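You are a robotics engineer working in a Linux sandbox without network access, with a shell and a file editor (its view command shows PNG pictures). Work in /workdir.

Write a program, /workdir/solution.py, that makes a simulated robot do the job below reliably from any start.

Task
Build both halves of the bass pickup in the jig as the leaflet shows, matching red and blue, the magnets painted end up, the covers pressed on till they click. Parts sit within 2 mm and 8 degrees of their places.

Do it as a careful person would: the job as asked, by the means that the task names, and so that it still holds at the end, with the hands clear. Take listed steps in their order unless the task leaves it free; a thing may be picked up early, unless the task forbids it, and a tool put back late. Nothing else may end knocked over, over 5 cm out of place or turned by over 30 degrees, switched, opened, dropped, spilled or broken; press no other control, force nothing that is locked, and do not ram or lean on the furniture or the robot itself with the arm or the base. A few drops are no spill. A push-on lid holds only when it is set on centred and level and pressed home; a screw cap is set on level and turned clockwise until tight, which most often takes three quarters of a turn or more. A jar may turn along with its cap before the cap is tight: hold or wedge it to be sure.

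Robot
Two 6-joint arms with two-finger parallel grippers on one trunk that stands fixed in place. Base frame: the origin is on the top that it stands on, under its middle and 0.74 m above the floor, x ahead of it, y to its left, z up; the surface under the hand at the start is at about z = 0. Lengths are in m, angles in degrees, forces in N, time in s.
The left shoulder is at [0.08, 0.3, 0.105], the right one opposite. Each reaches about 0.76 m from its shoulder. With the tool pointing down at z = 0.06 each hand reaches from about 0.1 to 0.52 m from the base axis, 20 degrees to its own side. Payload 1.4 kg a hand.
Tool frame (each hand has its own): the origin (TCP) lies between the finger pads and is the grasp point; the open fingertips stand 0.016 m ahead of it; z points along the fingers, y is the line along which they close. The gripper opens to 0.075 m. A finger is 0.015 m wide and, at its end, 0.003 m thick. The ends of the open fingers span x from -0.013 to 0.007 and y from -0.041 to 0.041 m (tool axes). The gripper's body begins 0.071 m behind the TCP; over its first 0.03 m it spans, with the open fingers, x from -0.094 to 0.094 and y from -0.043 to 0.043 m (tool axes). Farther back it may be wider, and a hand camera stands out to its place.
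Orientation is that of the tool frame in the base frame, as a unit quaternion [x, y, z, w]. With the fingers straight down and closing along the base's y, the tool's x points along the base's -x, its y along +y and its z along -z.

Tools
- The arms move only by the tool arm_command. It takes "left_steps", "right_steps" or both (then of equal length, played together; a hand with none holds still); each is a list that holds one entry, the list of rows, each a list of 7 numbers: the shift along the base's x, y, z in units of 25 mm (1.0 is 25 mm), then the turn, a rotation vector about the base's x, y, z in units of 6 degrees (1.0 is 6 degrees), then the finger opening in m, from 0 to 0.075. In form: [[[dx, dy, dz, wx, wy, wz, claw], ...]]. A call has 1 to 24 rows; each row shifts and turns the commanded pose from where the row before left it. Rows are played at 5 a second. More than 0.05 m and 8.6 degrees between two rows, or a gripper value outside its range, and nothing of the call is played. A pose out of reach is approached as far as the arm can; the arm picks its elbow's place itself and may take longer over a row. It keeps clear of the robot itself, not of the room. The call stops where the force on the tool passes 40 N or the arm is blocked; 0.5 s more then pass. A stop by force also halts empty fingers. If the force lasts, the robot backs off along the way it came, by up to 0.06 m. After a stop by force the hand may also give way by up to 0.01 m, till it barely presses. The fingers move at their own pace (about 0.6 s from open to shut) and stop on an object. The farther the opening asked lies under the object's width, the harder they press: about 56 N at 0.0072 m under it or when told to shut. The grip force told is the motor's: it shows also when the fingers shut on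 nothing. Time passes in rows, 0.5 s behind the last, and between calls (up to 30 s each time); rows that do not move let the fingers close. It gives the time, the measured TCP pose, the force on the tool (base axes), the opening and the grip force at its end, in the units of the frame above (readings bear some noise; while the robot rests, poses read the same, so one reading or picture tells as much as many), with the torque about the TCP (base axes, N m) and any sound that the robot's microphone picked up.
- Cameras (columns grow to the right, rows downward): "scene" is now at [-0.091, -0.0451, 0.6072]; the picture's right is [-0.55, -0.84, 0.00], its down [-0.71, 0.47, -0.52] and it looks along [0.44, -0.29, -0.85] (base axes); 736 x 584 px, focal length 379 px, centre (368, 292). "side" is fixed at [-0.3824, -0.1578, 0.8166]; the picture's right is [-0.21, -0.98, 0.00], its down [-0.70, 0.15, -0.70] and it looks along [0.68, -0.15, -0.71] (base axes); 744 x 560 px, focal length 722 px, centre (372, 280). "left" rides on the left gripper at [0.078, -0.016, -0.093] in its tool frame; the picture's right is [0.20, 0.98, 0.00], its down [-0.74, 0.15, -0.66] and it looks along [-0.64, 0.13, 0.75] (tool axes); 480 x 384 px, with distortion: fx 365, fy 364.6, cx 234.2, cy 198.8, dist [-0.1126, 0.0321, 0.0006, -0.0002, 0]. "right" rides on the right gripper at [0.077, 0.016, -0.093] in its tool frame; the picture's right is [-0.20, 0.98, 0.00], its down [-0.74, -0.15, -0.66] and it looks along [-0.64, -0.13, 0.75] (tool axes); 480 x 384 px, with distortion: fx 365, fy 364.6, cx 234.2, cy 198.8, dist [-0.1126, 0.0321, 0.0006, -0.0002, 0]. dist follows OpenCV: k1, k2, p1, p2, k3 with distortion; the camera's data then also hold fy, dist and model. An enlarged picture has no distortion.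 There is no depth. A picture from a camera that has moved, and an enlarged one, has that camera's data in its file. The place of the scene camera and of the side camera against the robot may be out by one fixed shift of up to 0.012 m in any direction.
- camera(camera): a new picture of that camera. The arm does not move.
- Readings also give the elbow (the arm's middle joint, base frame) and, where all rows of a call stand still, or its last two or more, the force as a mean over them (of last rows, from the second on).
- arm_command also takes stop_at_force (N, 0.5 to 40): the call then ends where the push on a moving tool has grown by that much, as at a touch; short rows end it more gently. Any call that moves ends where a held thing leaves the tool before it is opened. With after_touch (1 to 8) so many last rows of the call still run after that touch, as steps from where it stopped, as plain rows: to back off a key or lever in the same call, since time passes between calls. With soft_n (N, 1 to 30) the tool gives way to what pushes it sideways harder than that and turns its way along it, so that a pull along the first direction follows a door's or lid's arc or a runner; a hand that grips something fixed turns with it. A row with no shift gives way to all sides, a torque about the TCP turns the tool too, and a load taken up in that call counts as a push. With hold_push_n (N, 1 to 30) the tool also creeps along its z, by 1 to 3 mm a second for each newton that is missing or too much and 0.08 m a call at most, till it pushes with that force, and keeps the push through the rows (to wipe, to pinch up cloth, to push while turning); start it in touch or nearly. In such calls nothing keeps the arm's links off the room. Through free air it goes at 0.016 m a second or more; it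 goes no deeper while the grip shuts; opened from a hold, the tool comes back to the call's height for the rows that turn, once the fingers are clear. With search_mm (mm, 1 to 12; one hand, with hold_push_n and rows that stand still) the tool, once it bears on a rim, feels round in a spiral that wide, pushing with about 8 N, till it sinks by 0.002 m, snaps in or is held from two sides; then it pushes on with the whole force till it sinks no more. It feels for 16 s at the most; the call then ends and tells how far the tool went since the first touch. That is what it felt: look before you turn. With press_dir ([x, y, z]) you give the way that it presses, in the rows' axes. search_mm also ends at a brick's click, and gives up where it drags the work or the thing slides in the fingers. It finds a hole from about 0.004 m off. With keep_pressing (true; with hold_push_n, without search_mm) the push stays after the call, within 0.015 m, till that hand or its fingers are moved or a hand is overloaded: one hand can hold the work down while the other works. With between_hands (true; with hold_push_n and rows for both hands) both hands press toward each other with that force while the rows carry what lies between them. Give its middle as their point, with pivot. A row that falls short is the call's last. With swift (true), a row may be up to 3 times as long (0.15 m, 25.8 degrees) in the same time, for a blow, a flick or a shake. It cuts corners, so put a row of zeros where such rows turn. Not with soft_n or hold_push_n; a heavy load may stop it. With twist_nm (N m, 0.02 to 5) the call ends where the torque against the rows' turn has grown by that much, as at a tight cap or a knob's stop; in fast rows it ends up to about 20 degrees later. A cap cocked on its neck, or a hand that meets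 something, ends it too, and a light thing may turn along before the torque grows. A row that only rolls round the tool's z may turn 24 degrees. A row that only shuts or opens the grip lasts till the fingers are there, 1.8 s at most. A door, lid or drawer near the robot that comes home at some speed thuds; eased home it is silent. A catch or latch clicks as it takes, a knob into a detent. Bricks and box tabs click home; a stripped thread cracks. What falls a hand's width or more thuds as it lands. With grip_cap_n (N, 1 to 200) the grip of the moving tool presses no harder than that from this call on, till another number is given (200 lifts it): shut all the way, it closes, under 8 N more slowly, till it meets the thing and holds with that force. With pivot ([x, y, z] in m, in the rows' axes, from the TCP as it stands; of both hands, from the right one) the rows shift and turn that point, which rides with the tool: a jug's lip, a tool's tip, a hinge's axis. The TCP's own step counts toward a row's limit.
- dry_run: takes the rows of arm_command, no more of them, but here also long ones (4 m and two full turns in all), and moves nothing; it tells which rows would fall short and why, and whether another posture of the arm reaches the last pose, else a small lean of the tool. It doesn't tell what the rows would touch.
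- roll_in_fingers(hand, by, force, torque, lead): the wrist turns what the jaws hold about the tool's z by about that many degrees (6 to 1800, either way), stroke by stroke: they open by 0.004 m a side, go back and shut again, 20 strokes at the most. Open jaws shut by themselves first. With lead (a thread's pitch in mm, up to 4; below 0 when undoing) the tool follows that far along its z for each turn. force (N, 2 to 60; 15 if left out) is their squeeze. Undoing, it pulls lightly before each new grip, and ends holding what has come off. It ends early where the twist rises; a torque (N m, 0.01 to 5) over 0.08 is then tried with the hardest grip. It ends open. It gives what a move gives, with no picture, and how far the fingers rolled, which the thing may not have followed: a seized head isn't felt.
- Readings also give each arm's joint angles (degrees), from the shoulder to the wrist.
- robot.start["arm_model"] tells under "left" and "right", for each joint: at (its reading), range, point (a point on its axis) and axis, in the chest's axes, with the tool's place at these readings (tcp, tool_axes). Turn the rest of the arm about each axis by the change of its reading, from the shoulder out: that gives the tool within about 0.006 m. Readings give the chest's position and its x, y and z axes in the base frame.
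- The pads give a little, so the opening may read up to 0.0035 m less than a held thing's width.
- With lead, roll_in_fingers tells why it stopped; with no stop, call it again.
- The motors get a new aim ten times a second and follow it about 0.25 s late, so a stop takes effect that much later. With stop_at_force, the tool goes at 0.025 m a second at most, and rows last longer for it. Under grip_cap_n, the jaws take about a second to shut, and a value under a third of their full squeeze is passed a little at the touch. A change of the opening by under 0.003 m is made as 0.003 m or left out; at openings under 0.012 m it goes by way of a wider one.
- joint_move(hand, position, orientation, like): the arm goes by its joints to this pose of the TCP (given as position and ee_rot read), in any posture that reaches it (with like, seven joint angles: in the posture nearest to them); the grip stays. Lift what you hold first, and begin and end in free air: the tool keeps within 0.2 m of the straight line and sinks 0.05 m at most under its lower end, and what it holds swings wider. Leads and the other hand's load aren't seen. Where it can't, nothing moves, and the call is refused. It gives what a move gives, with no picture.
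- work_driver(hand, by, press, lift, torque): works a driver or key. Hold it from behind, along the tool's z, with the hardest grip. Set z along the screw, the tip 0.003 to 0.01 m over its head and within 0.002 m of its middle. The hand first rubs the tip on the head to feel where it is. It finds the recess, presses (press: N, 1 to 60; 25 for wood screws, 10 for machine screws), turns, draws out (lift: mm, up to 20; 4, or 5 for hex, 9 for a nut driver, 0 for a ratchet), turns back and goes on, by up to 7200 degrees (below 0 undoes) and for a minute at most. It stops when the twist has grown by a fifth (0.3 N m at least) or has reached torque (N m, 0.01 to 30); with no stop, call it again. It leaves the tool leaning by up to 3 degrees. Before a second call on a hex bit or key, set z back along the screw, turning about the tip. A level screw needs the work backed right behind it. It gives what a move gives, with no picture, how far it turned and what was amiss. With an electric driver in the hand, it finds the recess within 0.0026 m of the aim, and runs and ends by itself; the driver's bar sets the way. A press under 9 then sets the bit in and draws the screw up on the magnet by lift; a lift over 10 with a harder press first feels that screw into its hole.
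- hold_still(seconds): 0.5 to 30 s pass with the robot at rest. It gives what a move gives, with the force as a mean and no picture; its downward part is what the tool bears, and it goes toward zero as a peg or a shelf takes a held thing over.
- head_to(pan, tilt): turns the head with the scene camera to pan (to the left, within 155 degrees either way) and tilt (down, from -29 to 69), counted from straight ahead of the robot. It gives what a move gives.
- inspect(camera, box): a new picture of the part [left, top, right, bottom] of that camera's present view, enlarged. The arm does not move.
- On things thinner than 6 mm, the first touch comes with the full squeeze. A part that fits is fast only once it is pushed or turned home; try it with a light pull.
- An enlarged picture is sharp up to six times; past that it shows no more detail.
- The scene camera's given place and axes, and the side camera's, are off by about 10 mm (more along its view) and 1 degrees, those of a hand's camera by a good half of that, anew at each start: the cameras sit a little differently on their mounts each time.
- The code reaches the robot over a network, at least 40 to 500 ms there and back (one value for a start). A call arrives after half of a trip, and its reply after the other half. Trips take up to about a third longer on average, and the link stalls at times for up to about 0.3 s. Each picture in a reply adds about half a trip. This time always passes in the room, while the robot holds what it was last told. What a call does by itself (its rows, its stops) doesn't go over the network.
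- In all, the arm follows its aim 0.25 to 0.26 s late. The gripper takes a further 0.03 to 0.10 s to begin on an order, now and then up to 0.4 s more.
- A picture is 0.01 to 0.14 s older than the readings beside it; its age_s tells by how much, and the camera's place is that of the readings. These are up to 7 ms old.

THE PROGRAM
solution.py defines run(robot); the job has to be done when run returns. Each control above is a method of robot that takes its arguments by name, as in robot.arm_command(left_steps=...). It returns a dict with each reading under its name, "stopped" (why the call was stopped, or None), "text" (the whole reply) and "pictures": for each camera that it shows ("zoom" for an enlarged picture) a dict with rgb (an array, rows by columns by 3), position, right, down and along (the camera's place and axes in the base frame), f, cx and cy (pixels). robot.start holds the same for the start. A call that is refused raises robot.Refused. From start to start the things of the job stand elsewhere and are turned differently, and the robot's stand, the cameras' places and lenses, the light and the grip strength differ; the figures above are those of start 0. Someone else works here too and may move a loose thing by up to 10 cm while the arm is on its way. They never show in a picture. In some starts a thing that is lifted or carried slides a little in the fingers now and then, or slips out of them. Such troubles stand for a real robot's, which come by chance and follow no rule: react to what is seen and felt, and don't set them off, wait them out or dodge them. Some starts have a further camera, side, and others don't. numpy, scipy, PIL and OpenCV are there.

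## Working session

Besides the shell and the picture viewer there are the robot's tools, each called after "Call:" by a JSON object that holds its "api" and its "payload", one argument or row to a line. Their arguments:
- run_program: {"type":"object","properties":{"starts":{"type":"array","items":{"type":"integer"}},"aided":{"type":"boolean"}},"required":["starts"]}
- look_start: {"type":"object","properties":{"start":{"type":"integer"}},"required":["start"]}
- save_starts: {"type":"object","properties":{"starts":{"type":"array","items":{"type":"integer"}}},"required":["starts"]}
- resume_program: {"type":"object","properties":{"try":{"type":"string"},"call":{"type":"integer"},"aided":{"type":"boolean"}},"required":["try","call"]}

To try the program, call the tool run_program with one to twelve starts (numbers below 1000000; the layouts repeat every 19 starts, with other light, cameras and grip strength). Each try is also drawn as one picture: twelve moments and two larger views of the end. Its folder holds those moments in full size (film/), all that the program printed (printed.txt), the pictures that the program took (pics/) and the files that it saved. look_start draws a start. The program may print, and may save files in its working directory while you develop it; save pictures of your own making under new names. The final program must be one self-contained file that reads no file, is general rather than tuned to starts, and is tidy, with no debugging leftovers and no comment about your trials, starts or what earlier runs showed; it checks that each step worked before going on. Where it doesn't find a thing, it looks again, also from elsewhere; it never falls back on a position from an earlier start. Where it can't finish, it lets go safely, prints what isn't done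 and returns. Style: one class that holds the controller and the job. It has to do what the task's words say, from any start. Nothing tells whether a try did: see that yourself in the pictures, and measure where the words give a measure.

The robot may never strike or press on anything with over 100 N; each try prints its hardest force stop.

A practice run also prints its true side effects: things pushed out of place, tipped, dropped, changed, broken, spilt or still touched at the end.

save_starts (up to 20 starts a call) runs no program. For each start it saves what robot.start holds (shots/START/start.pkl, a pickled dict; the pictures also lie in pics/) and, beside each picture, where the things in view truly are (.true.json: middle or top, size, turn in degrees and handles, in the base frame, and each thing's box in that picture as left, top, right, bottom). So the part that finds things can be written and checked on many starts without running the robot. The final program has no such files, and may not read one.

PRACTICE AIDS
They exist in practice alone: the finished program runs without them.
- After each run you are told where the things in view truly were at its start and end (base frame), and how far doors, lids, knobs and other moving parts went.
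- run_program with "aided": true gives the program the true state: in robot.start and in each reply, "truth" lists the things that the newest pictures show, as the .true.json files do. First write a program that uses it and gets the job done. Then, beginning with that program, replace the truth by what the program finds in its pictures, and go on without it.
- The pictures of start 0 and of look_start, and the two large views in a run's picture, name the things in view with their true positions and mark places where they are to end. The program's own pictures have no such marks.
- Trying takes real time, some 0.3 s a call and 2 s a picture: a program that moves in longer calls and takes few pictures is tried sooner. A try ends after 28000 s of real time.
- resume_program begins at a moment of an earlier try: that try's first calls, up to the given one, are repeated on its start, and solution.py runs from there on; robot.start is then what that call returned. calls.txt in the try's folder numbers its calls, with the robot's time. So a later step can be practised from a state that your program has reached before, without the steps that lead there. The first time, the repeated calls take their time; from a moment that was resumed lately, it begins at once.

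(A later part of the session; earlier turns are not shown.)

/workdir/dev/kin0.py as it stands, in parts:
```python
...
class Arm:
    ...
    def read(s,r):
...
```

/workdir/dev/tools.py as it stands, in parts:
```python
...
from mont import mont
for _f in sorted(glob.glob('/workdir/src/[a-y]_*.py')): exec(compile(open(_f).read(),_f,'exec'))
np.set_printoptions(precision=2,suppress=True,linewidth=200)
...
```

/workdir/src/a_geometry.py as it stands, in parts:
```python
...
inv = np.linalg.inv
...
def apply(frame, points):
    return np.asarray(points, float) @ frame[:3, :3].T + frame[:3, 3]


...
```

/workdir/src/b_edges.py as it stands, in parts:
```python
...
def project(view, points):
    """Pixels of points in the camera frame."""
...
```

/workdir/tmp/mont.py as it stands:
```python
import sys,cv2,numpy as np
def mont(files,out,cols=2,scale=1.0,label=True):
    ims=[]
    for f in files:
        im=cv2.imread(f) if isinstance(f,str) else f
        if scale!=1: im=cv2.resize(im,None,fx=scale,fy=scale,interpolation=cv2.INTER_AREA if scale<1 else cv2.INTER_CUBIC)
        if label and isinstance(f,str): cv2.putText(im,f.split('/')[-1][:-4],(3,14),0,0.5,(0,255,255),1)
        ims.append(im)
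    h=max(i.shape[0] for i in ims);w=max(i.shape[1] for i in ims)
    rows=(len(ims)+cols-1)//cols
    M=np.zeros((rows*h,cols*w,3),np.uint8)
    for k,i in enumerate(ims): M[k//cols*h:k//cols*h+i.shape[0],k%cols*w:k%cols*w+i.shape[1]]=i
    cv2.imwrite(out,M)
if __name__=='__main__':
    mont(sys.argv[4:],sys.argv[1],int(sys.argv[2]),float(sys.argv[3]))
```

Call:
{"api": "run_program", "payload": {
  "starts": [38,39,40,42,46,47,50,51,53,54],
  "aided": true
}}

```text
start 38: the program ran to its end; ended at 21 s after 20 calls; force stops 0; side effects: none; picture: runs/013_start38/film.png
truly, at the start (base frame, m): base plate middle [0.421, -0.049, 0.004], turned 35.0 degrees; red coil middle [0.226, -0.214, 0.007], turned -162.0 degrees; red magnet middle [0.162, -0.035, 0.009], turned 161.0 degrees; red magnet middle [0.101, -0.073, 0.015], turned -45.0 degrees; red magnet middle [0.192, -0.154, 0.009], turned -77.0 degrees; red magnet middle [0.231, -0.085, 0.009], turned 158.0 degrees; base plate middle [0.436, -0.515, 0.004], turned 118.0 degrees; blue coil middle [0.463, -0.119, 0.007], turned -75.0 degrees; blue magnet middle [0.481, -0.275, 0.009], turned -99.0 degrees; blue magnet middle [0.348, -0.292, 0.009], turned -130.0 degrees; blue magnet middle [0.621, -0.275, 0.009], turned 18.0 degrees; blue magnet middle [0.564, -0.418, 0.009], turned -43.0 degrees; pickup cover middle [0.298, -0.003, 0.006], turned -119.0 degrees; pickup cover middle [0.567, -0.178, 0.006], turned 9.0 degrees; magnet holder middle [0.479, -0.349, 0.006], turned -45.0 degrees; pickup leaflet middle [0.571, 0.041, 0.133], turned -44.0 degrees
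truly, at the end (base frame, m): base plate middle [0.421, -0.049, 0.004], turned 35.0 degrees; red coil middle [0.226, -0.214, 0.007], turned -162.0 degrees; red magnet middle [0.162, -0.035, 0.009], turned 161.0 degrees; red magnet middle [0.101, -0.073, 0.015], turned -45.0 degrees; red magnet middle [0.192, -0.154, 0.009], turned -77.0 degrees; red magnet middle [0.231, -0.085, 0.009], turned 158.0 degrees; base plate middle [0.436, -0.515, 0.004], turned 118.0 degrees; blue coil middle [0.463, -0.119, 0.007], turned -75.0 degrees; blue magnet middle [0.481, -0.275, 0.009], turned -99.0 degrees; blue magnet middle [0.348, -0.292, 0.009], turned -130.0 degrees; blue magnet middle [0.564, -0.418, 0.009], turned -43.0 degrees; pickup cover middle [0.298, -0.003, 0.006], turned -119.0 degrees; pickup cover middle [0.567, -0.178, 0.006], turned 9.0 degrees

start 39: the program ran to its end; ended at 15 s after 20 calls; force stops 0; side effects: none; picture: runs/013_start39/film.png
truly, at the start (base frame, m): base plate middle [0.217, 0.123, 0.004], turned -44.0 degrees; red coil middle [0.249, -0.009, 0.007], turned 46.0 degrees; red magnet middle [0.149, 0.067, 0.009], turned -138.0 degrees; red magnet middle [0.19, 0.002, 0.009], turned 83.0 degrees; red magnet middle [0.306, -0.048, 0.009], turned -127.0 degrees; red magnet middle [0.437, -0.12, 0.009], turned -111.0 degrees; base plate middle [0.351, -0.012, 0.004], turned 42.0 degrees; blue coil middle [0.723, -0.222, 0.007], turned -165.0 degrees; blue magnet middle [0.451, -0.157, 0.009], turned -50.0 degrees; blue magnet middle [0.601, -0.345, 0.009], turned 167.0 degrees; pickup cover middle [0.194, -0.209, 0.006], turned -98.0 degrees; pickup cover middle [0.546, -0.274, 0.006], turned 105.0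 degrees; magnet holder middle [0.487, -0.396, 0.006], turned -19.0 degrees; pickup leaflet middle [0.565, 0.063, 0.133], turned -47.0 degrees; magnet holder middle [0.175, -0.045, 0.006], turned -45.0 degrees
truly, at the end (base frame, m): base plate middle [0.217, 0.123, 0.004], turned -44.0 degrees; red coil middle [0.249, -0.009, 0.007], turned 46.0 degrees; red magnet middle [0.149, 0.067, 0.009], turned -138.0 degrees; red magnet middle [0.19, 0.002, 0.009], turned 83.0 degrees; red magnet middle [0.306, -0.048, 0.009], turned -127.0 degrees; red magnet middle [0.437, -0.12, 0.009], turned -111.0 degrees; base plate middle [0.351, -0.012, 0.004], turned 42.0 degrees; blue coil middle [0.723, -0.222, 0.007], turned -165.0 degrees; blue magnet middle [0.451, -0.157, 0.009], turned -50.0 degrees; pickup cover middle [0.194, -0.209, 0.006], turned -98.0 degrees; pickup cover middle [0.546, -0.274, 0.006], turned 105.0 degrees

start 40: the program ran to its end; ended at 13 s after 20 calls; force stops 0; side effects: none; picture: runs/013_start40/film.png
truly, at the start (base frame, m): base plate middle [0.236, -0.354, 0.004], turned 60.0 degrees; red coil middle [0.41, -0.23, 0.007], turned -46.0 degrees; red magnet middle [0.105, -0.032, 0.009], turned -127.0 degrees; red magnet middle [0.191, 0.045, 0.009], turned -122.0 degrees; red magnet middle [0.221, -0.13, 0.009], turned -176.0 degrees; red magnet middle [0.335, -0.098, 0.009], turned 123.0 degrees; base plate middle [0.363, -0.434, 0.004], turned 86.0 degrees; blue coil middle [0.523, -0.532, 0.007], turned -123.0 degrees; blue magnet middle [0.397, -0.271, 0.009], turned -13.0 degrees; blue magnet middle [0.421, -0.363, 0.015], turned -22.0 degrees; blue magnet middle [0.547, -0.423, 0.009],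 turned 99.0 degrees; blue magnet middle [0.597, -0.485, 0.009], turned -87.0 degrees; pickup cover middle [0.171, -0.069, 0.006], turned -3.0 degrees; pickup cover middle [0.483, -0.286, 0.006], turned 32.0 degrees; pickup leaflet middle [0.477, -0.042, 0.133], turned -45.0 degrees; magnet holder middle [0.436, -0.369, 0.006], turned -22.0 degrees
truly, at the end (base frame, m): base plate middle [0.236, -0.354, 0.004], turned 60.0 degrees; red coil middle [0.41, -0.23, 0.007], turned -46.0 degrees; red magnet middle [0.105, -0.032, 0.009], turned -127.0 degrees; red magnet middle [0.191, 0.045, 0.009], turned -122.0 degrees; red magnet middle [0.221, -0.13, 0.009], turned -176.0 degrees; red magnet middle [0.335, -0.098, 0.009], turned 123.0 degrees; base plate middle [0.363, -0.434, 0.004], turned 86.0 degrees; blue coil middle [0.523, -0.532, 0.007], turned -123.0 degrees; blue magnet middle [0.397, -0.271, 0.009], turned -13.0 degrees; blue magnet middle [0.421, -0.363, 0.015], turned -22.0 degrees; blue magnet middle [0.547, -0.423, 0.009], turned 99.0 degrees; blue magnet middle [0.597, -0.485, 0.009], turned -87.0 degrees; pickup cover middle [0.171, -0.069, 0.006], turned -3.0 degrees; pickup cover middle [0.483, -0.286, 0.006], turned 32.0 degrees; magnet holder middle [0.104, -0.115, 0.006], turned -45.0 degrees

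start 42: the program ran to its end; ended at 18 s after 20 calls; force stops 0; side effects: none; picture: runs/013_start42/film.png
truly, at the start (base frame, m): base plate middle [0.626, 0.249, 0.004], turned 6.0 degrees; red coil middle [0.521, 0.173, 0.007], turned 56.0 degrees; red magnet middle [0.342, 0.339, 0.009], turned 136.0 degrees; red magnet middle [0.396, 0.236, 0.015], turned -133.0 degrees; red magnet middle [0.373, 0.212, 0.015], turned -133.0 degrees; red magnet middle [0.179, 0.285, 0.009], turned 104.0 degrees; base plate middle [0.399, 0.062, 0.004], turned -18.0 degrees; blue coil middle [0.142, 0.144, 0.007], turned -3.0 degrees; blue magnet middle [0.11, 0.086, 0.009], turned -157.0 degrees; blue magnet middle [0.232, -0.089, 0.015], turned -163.0 degrees; blue magnet middle [0.199, -0.099, 0.015], turned -163.0 degrees; blue magnet middle [-0.056, 0.057, 0.009], turned -155.0 degrees; pickup cover middle [0.331, -0.034, 0.006], turned 176.0 degrees; pickup cover middle [0.236, 0.249, 0.006], turned -7.0 degrees; magnet holder middle [0.385, 0.224, 0.006], turned -133.0 degrees; magnet holder middle [0.216, -0.094, 0.006], turned -163.0 degrees
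truly, at the end (base frame, m): base plate middle [0.626, 0.249, 0.004], turned 6.0 degrees; red coil middle [0.521, 0.173, 0.007], turned 56.0 degrees; red magnet middle [0.342, 0.339, 0.009], turned 136.0 degrees; red magnet middle [0.396, 0.236, 0.015], turned -133.0 degrees; red magnet middle [0.373, 0.212, 0.015], turned -133.0 degrees; red magnet middle [0.179, 0.285, 0.009], turned 104.0 degrees; base plate middle [0.399, 0.062, 0.004], turned -18.0 degrees; blue coil middle [0.142, 0.144, 0.007], turned -3.0 degrees; blue magnet middle [0.11, 0.086, 0.009], turned -157.0 degrees; blue magnet middle [0.232, -0.089, 0.015], turned -163.0 degrees; blue magnet middle [0.199, -0.099, 0.015], turned -163.0 degrees; blue magnet middle [-0.056, 0.057, 0.009], turned -155.0 degrees; pickup cover middle [0.331, -0.034, 0.006], turned 176.0 degrees; pickup cover middle [0.236, 0.249, 0.006], turned -7.0 degrees

start 46: the program ran to its end; ended at 14 s after 20 calls; force stops 0; side effects: none; picture: runs/013_start46/film.png
truly, at the start (base frame, m): base plate middle [0.419, 0.053, 0.004], turned 101.0 degrees; red coil middle [0.519, 0.161, 0.007], turned -3.0 degrees; red magnet middle [0.444, 0.469, 0.009], turned -109.0 degrees; red magnet middle [0.336, 0.464, 0.009], turned -169.0 degrees; red magnet middle [0.474, 0.197, 0.009], turned 47.0 degrees; red magnet middle [0.286, 0.286, 0.009], turned 147.0 degrees; base plate middle [0.211, 0.019, 0.004], turned -136.0 degrees; blue coil middle [-0.043, 0.102, 0.007], turned -42.0 degrees; blue magnet middle [0.155, 0.232, 0.015], turned -120.0 degrees; blue magnet middle [0.125, -0.041, 0.009], turned 66.0 degrees; pickup cover middle [0.59, 0.232, 0.006], turned 158.0 degrees; pickup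 cover middle [0.319, 0.057, 0.006], turned -150.0 degrees; magnet holder middle [0.45, 0.391, 0.006], turned -135.0 degrees; magnet holder middle [0.146, 0.218, 0.006], turned -120.0 degrees; pickup leaflet middle [0.623, 0.027, 0.133], turned -131.0 degrees
truly, at the end (base frame, m): base plate middle [0.419, 0.053, 0.004], turned 101.0 degrees; red coil middle [0.519, 0.161, 0.007], turned -3.0 degrees; red magnet middle [0.444, 0.469, 0.009], turned -109.0 degrees; red magnet middle [0.336, 0.464, 0.009], turned -169.0 degrees; red magnet middle [0.474, 0.197, 0.009], turned 47.0 degrees; red magnet middle [0.286, 0.286, 0.009], turned 147.0 degrees; base plate middle [0.211, 0.019, 0.004], turned -136.0 degrees; blue coil middle [-0.043, 0.102, 0.007], turned -42.0 degrees; blue magnet middle [0.155, 0.232, 0.015], turned -120.0 degrees; blue magnet middle [0.125, -0.041, 0.009], turned 66.0 degrees; pickup cover middle [0.59, 0.232, 0.006], turned 158.0 degrees; pickup cover middle [0.319, 0.057, 0.006], turned -150.0 degrees; magnet holder middle [0.146, 0.218, 0.006], turned -120.0 degrees

start 47: the program ran to its end; ended at 13 s after 20 calls; force stops 0; side effects: none; picture: runs/013_start47/film.png
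truly, at the start (base frame, m): base plate middle [0.343, 0.091, 0.004], turned 150.0 degrees; red coil middle [0.474, 0.229, 0.007], turned 39.0 degrees; red magnet middle [0.499, 0.319, 0.009], turned -69.0 degrees; red magnet middle [0.566, 0.345, 0.009], turned 80.0 degrees; red magnet middle [0.429, 0.373, 0.015], turned -136.0 degrees; red magnet middle [0.257, 0.387, 0.009], turned -151.0 degrees; base plate middle [0.236, 0.059, 0.004], turned -127.0 degrees; blue coil middle [0.437, 0.138, 0.007], turned -160.0 degrees; blue magnet middle [0.23, 0.239, 0.009], turned -154.0 degrees; blue magnet middle [0.239, 0.053, 0.012], turned 98.0 degrees; blue magnet middle [0.108, 0.188, 0.015], turned -119.0 degrees; blue magnet middle [0.05, 0.085, 0.009], turned 170.0 degrees; pickup cover middle [0.293, 0.486, 0.006], turned -147.0 degrees; pickup cover middle [0.263, -0.013, 0.006], turned -175.0 degrees; magnet holder middle [0.441, 0.385, 0.006], turned -136.0 degrees; pickup leaflet middle [0.554, 0.029, 0.133], turned -132.0 degrees
truly, at the end (base frame, m): base plate middle [0.343, 0.091, 0.004], turned 150.0 degrees; red coil middle [0.474, 0.229, 0.007], turned 39.0 degrees; red magnet middle [0.499, 0.319, 0.009], turned -69.0 degrees; red magnet middle [0.566, 0.345, 0.009], turned 80.0 degrees; red magnet middle [0.429, 0.373, 0.015], turned -136.0 degrees; red magnet middle [0.257, 0.387, 0.009], turned -151.0 degrees; base plate middle [0.236, 0.059, 0.004], turned -127.0 degrees; blue coil middle [0.437, 0.138, 0.007], turned -160.0 degrees; blue magnet middle [0.23, 0.239, 0.009], turned -154.0 degrees; blue magnet middle [0.239, 0.053, 0.012], turned 98.0 degrees; blue magnet middle [0.108, 0.188, 0.015], turned -119.0 degrees; blue magnet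 middle [0.05, 0.085, 0.009], turned 170.0 degrees; pickup cover middle [0.293, 0.486, 0.006], turned -147.0 degrees; pickup cover middle [0.263, -0.013, 0.006], turned -175.0 degrees; magnet holder middle [0.116, 0.203, 0.006], turned -119.0 degrees

start 50: the program ran to its end; ended at 15 s after 20 calls; force stops 0; side effects: none; picture: runs/013_start50/film.png
truly, at the start (base frame, m): base plate middle [0.532, 0.334, 0.004], turned 148.0 degrees; red coil middle [0.55, 0.195, 0.007], turned -25.0 degrees; red magnet middle [0.491, 0.45, 0.009], turned 128.0 degrees; red magnet middle [0.338, 0.39, 0.015], turned -133.0 degrees; red magnet middle [0.417, 0.275, 0.009], turned 45.0 degrees; red magnet middle [0.477, 0.185, 0.009], turned 147.0 degrees; base plate middle [0.063, 0.125, 0.004], turned -98.0 degrees; blue coil middle [0.039, -0.132, 0.007], turned 106.0 degrees; blue magnet middle [0.342, 0.058, 0.009], turned 131.0 degrees; blue magnet middle [0.201, 0.012, 0.015], turned -170.0 degrees; blue magnet middle [0.085, -0.022, 0.009], turned 150.0 degrees; blue magnet middle [0.096, 0.041, 0.009], turned -81.0 degrees; pickup cover middle [0.394, 0.014, 0.006], turned 134.0 degrees; pickup cover middle [0.295, -0.038, 0.006], turned 128.0 degrees; magnet holder middle [0.326, 0.378, 0.006], turned -133.0 degrees; magnet holder middle [0.185, 0.009, 0.006], turned -170.0 degrees
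truly, at the end (base frame, m): base plate middle [0.532, 0.334, 0.004], turned 148.0 degrees; red coil middle [0.55, 0.195, 0.007], turned -25.0 degrees; red magnet middle [0.491, 0.45, 0.009], turned 128.0 degrees; red magnet middle [0.338, 0.39, 0.015], turned -133.0 degrees; red magnet middle [0.417, 0.275, 0.009], turned 45.0 degrees; red magnet middle [0.477, 0.185, 0.009], turned 147.0 degrees; base plate middle [0.063, 0.125, 0.004], turned -98.0 degrees; blue coil middle [0.039, -0.132, 0.007], turned 106.0 degrees; blue magnet middle [0.342, 0.058, 0.009], turned 131.0 degrees; blue magnet middle [0.201, 0.012, 0.015], turned -170.0 degrees; blue magnet middle [0.085, -0.022, 0.009], turned 150.0 degrees; blue magnet middle [0.096, 0.041, 0.009], turned -81.0 degrees; pickup cover middle [0.394, 0.014, 0.006], turned 134.0 degrees; pickup cover middle [0.295, -0.038, 0.006], turned 128.0 degrees; magnet holder middle [0.326, 0.378, 0.006], turned -133.0 degrees

start 51: the program ran to its end; ended at 12 s after 20 calls; force stops 0; side effects: none; picture: runs/013_start51/film.png
truly, at the start (base frame, m): base plate middle [0.257, 0.151, 0.004], turned 158.0 degrees; red coil middle [0.012, -0.119, 0.007], turned 172.0 degrees; red magnet middle [-0.019, 0.095, 0.009], turned 39.0 degrees; red magnet middle [0.18, 0.238, 0.009], turned -37.0 degrees; red magnet middle [0.134, -0.093, 0.009], turned 60.0 degrees; red magnet middle [0.101, -0.107, 0.009], turned -130.0 degrees; base plate middle [0.606, -0.301, 0.004], turned 59.0 degrees; blue coil middle [0.422, -0.052, 0.007], turned -57.0 degrees; blue magnet middle [0.232, -0.217, 0.009], turned 4.0 degrees; blue magnet middle [0.352, -0.284, 0.015], turned -31.0 degrees; blue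 magnet middle [0.485, -0.228, 0.009], turned -129.0 degrees; blue magnet middle [0.483, -0.347, 0.009], turned -36.0 degrees; pickup cover middle [0.345, -0.018, 0.006], turned -115.0 degrees; pickup cover middle [0.44, -0.154, 0.006], turned 150.0 degrees; magnet holder middle [0.367, -0.292, 0.006], turned -31.0 degrees; pickup leaflet middle [0.568, 0.018, 0.133], turned -46.0 degrees
truly, at the end (base frame, m): base plate middle [0.257, 0.151, 0.004], turned 158.0 degrees; red coil middle [0.012, -0.119, 0.007], turned 172.0 degrees; red magnet middle [-0.019, 0.095, 0.009], turned 39.0 degrees; red magnet middle [0.18, 0.238, 0.009], turned -37.0 degrees; red magnet middle [0.134, -0.093, 0.009], turned 60.0 degrees; red magnet middle [0.101, -0.107, 0.009], turned -130.0 degrees; base plate middle [0.606, -0.301, 0.004], turned 59.0 degrees; blue coil middle [0.422, -0.052, 0.007], turned -57.0 degrees; blue magnet middle [0.232, -0.217, 0.009], turned 4.0 degrees; blue magnet middle [0.352, -0.284, 0.015], turned -31.0 degrees; blue magnet middle [0.485, -0.228, 0.009], turned -129.0 degrees; blue magnet middle [0.483, -0.347, 0.009], turned -36.0 degrees; pickup cover middle [0.345, -0.018, 0.006], turned -115.0 degrees; pickup cover middle [0.44, -0.154, 0.006], turned 150.0 degrees

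start 53: the program ran to its end; ended at 12 s after 20 calls; force stops 0; side effects: none; picture: runs/013_start53/film.png
truly, at the start (base frame, m): base plate middle [0.43, -0.002, 0.004], turned 179.0 degrees; red coil middle [0.116, 0.055, 0.007], turned -173.0 degrees; red magnet middle [0.339, 0.431, 0.009], turned 79.0 degrees; red magnet middle [0.315, 0.345, 0.009], turned 68.0 degrees; red magnet middle [0.171, 0.275, 0.009], turned 54.0 degrees; red magnet middle [0.422, 0.094, 0.009], turned -175.0 degrees; base plate middle [0.366, -0.229, 0.004], turned -54.0 degrees; blue coil middle [0.116, -0.13, 0.007], turned 60.0 degrees; blue magnet middle [0.358, 0.029, 0.009], turned 124.0 degrees; blue magnet middle [0.164, -0.09, 0.009], turned -49.0 degrees; blue magnet middle [0.249, -0.177, 0.015], turned -95.0 degrees; blue magnet middle [0.175, -0.126, 0.009], turned 157.0 degrees; pickup cover middle [0.33, 0.231, 0.006], turned -65.0 degrees; pickup cover middle [0.424, -0.081, 0.006], turned 135.0 degrees; magnet holder middle [0.242, 0.295, 0.006], turned -90.0 degrees; magnet holder middle [0.25, -0.16, 0.006], turned -95.0 degrees
truly, at the end (base frame, m): base plate middle [0.43, -0.002, 0.004], turned 179.0 degrees; red coil middle [0.116, 0.055, 0.007], turned -173.0 degrees; red magnet middle [0.339, 0.431, 0.009], turned 79.0 degrees; red magnet middle [0.315, 0.345, 0.009], turned 68.0 degrees; red magnet middle [0.171, 0.275, 0.009], turned 54.0 degrees; red magnet middle [0.422, 0.094, 0.009], turned -175.0 degrees; base plate middle [0.366, -0.229, 0.004], turned -54.0 degrees; blue coil middle [0.116, -0.13, 0.007], turned 60.0 degrees; blue magnet middle [0.358, 0.029, 0.009], turned 124.0 degrees; blue magnet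 middle [0.164, -0.09, 0.009], turned -49.0 degrees; blue magnet middle [0.249, -0.177, 0.015], turned -95.0 degrees; blue magnet middle [0.175, -0.126, 0.009], turned 157.0 degrees; pickup cover middle [0.33, 0.231, 0.006], turned -65.0 degrees; pickup cover middle [0.424, -0.081, 0.006], turned 135.0 degrees; magnet holder middle [0.242, 0.295, 0.006], turned -90.0 degrees; magnet holder middle [0.25, -0.16, 0.006], turned -95.0 degrees

start 54: the program ran to its end; ended at 15 s after 20 calls; force stops 0; side effects: none; picture: runs/013_start54/film.png
truly, at the start (base frame, m): base plate middle [0.316, 0.138, 0.004], turned -165.0 degrees; red coil middle [0.25, -0.301, 0.007], turned -31.0 degrees; red magnet middle [0.173, 0.021, 0.009], turned -121.0 degrees; red magnet middle [0.154, -0.042, 0.015], turned -49.0 degrees; red magnet middle [0.258, -0.05, 0.009], turned 27.0 degrees; red magnet middle [0.364, -0.08, 0.009], turned 93.0 degrees; base plate middle [0.735, -0.313, 0.004], turned -12.0 degrees; blue coil middle [0.517, -0.258, 0.007], turned 54.0 degrees; blue magnet middle [0.301, -0.215, 0.009], turned -149.0 degrees; blue magnet middle [0.568, -0.213, 0.009], turned -178.0 degrees; blue magnet middle [0.489, -0.406, 0.015], turned -37.0 degrees; blue magnet middle [0.662, -0.219, 0.009], turned 58.0 degrees; pickup cover middle [0.426, -0.034, 0.006], turned 5.0 degrees; pickup cover middle [0.338, -0.367, 0.006], turned -97.0 degrees; magnet holder middle [0.476, -0.396, 0.006], turned -37.0 degrees; magnet holder middle [0.165, -0.055, 0.006], turned -49.0 degrees
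truly, at the end (base frame, m): base plate middle [0.316, 0.138, 0.004], turned -165.0 degrees; red coil middle [0.25, -0.301, 0.007], turned -31.0 degrees; red magnet middle [0.173, 0.021, 0.009], turned -121.0 degrees; red magnet middle [0.154, -0.042, 0.015], turned -49.0 degrees; red magnet middle [0.258, -0.05, 0.009], turned 27.0 degrees; red magnet middle [0.364, -0.08, 0.009], turned 93.0 degrees; base plate middle [0.735, -0.313, 0.004], turned -12.0 degrees; blue coil middle [0.517, -0.258, 0.007], turned 54.0 degrees; blue magnet middle [0.301, -0.215, 0.009], turned -149.0 degrees; blue magnet middle [0.568, -0.213, 0.009], turned -178.0 degrees; blue magnet middle [0.489, -0.406, 0.015], turned -37.0 degrees; blue magnet middle [0.662, -0.219, 0.009], turned 58.0 degrees; pickup cover middle [0.426, -0.034, 0.006], turned 5.0 degrees; pickup cover middle [0.338, -0.367, 0.006], turned -97.0 degrees
```

```bash
cd /workdir && cat > tmp/t.py <<'E'
exec(open('/workdir/dev/tools.py').read())
ims=[]
for s in (38,42,47,54):
    S=pickle.load(open(f'runs/013_start{s}/shots.pkl','rb'))[0];v=S['view'];v.rgb=cv2.imdecode(v.rgb,1)
    for t in S['truth']:
        if 'holder' in t['name']:
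            u=project(v,apply(inv(v.pose),np.array(t['centre'])*1000)).astype(int);ims.append(v.rgb[u[1]-150:u[1]+150,u[0]-150:u[0]+150,::-1].copy())
mont(ims,'tmp/a.png',4,1.2)
E
python3 tmp/t.py; head -c 100 runs/013_start38/printed.txt
```

```text
32.141215324401855 [2944 2336] [1228. 1228.]
                                                       Traceback (most recent call last):
  File "/workdir/tmp/t.py", line 1, in <module>
    exec(open('/workdir/dev/tools.py').read())
    ~~~~^^^^^^^^^^^^^^^^^^^^^^^^^^^^^^^^^^^^^^
  File "<string>", line 4, in <module>
  File "/workdir/src/n_look.py", line 4
    def overview(self, camera):
IndentationError: unexpected indent
```

View /workdir/tmp/a.png

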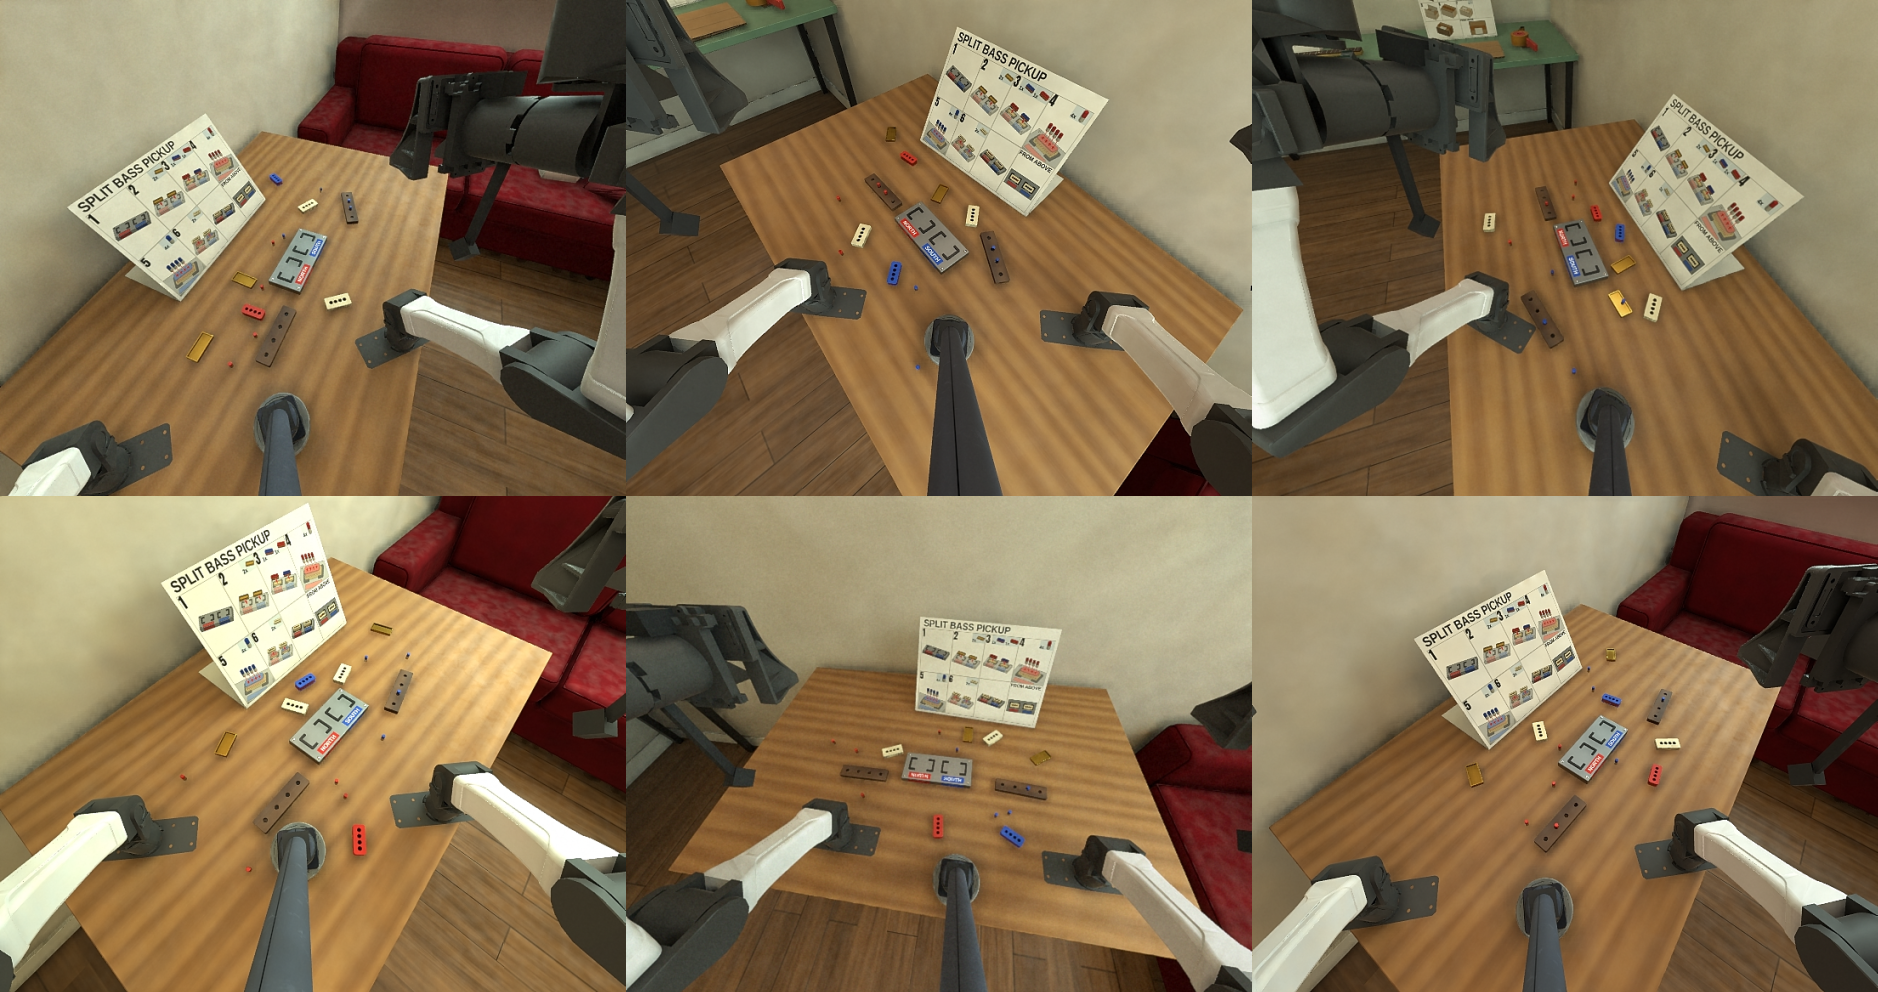

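```bash
cd /workdir && python3 - <<'E'
s=open('dev/tools.py').read()
s=s.replace("for _f in sorted(glob.glob('/workdir/src/[a-y]_*.py')): exec(compile(open(_f).read(),_f,'exec'))","_s=''.join(open(_f).read() for _f in sorted(glob.glob('/workdir/src/[a-y]_*.py')));open('/workdir/tmp/all.py','w').write(_s);exec(compile(_s,'/workdir/tmp/all.py','exec'))")
open('dev/tools.py','w').write(s)
E
python3 tmp/t.py
```

```text
(no output)
```

View /workdir/tmp/a.png

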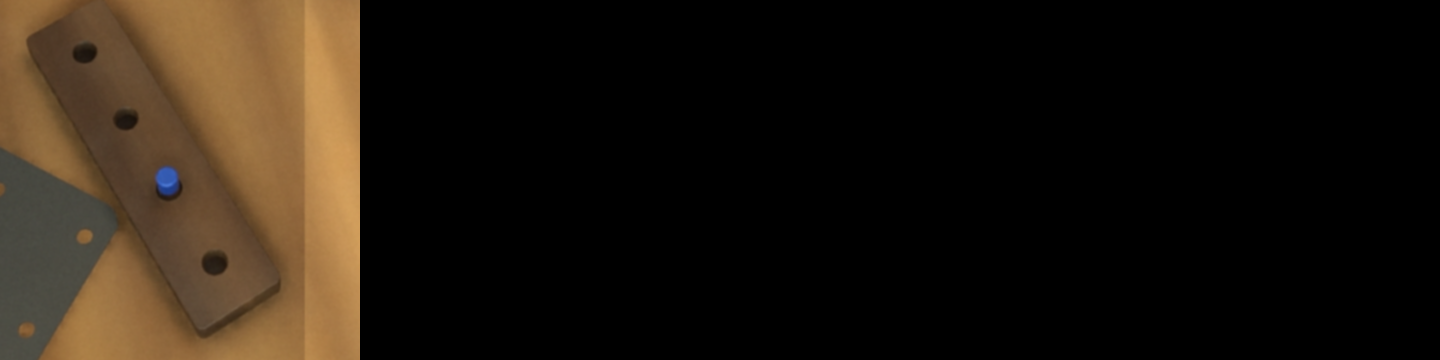

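```bash
cd /workdir && cat > tmp/t.py <<'E'
exec(open('/workdir/dev/tools.py').read())
ims=[]
for s in (38,47):
    S=pickle.load(open(f'runs/013_start{s}/shots.pkl','rb'))[0];v=S['view'];v.rgb=cv2.imdecode(v.rgb,1);ims.append(v.rgb[:,:,::-1].copy())
mont(ims,'tmp/a.png',2,.25)
E
python3 tmp/t.py; ls runs/013_start38/pics | head -20; cat runs/013_start38/pics/*5_zoom.json | head -c 900
```

```text
000_left.json
000_left.png
000_right.json
000_right.png
000_scene.json
000_scene.png
000_side.json
000_side.png
004_scene.json
004_scene.png
005_zoom.json
005_zoom.png
006_zoom.json
006_zoom.png
007_zoom.json
007_zoom.png
008_zoom.json
008_zoom.png
009_zoom.json
009_zoom.png
{"position": [-0.0837, -0.0495, 0.6162], "right": [-0.544, -0.8391, 0.0], "down": [-0.6668, 0.4323, -0.6071], "along": [0.5094, -0.3302, -0.7947], "f": 1227.8, "cx": 1472.0, "cy": 1168.0, "age_s": 0.027}{"position": [-0.0837, -0.0495, 0.6162], "right": [-0.544, -0.8391, 0.0], "down": [-0.6668, 0.4323, -0.6071], "along": [0.5094, -0.3302, -0.7947], "f": 1227.8, "cx": 0.0, "cy": 584.0, "age_s": 0.022}
```

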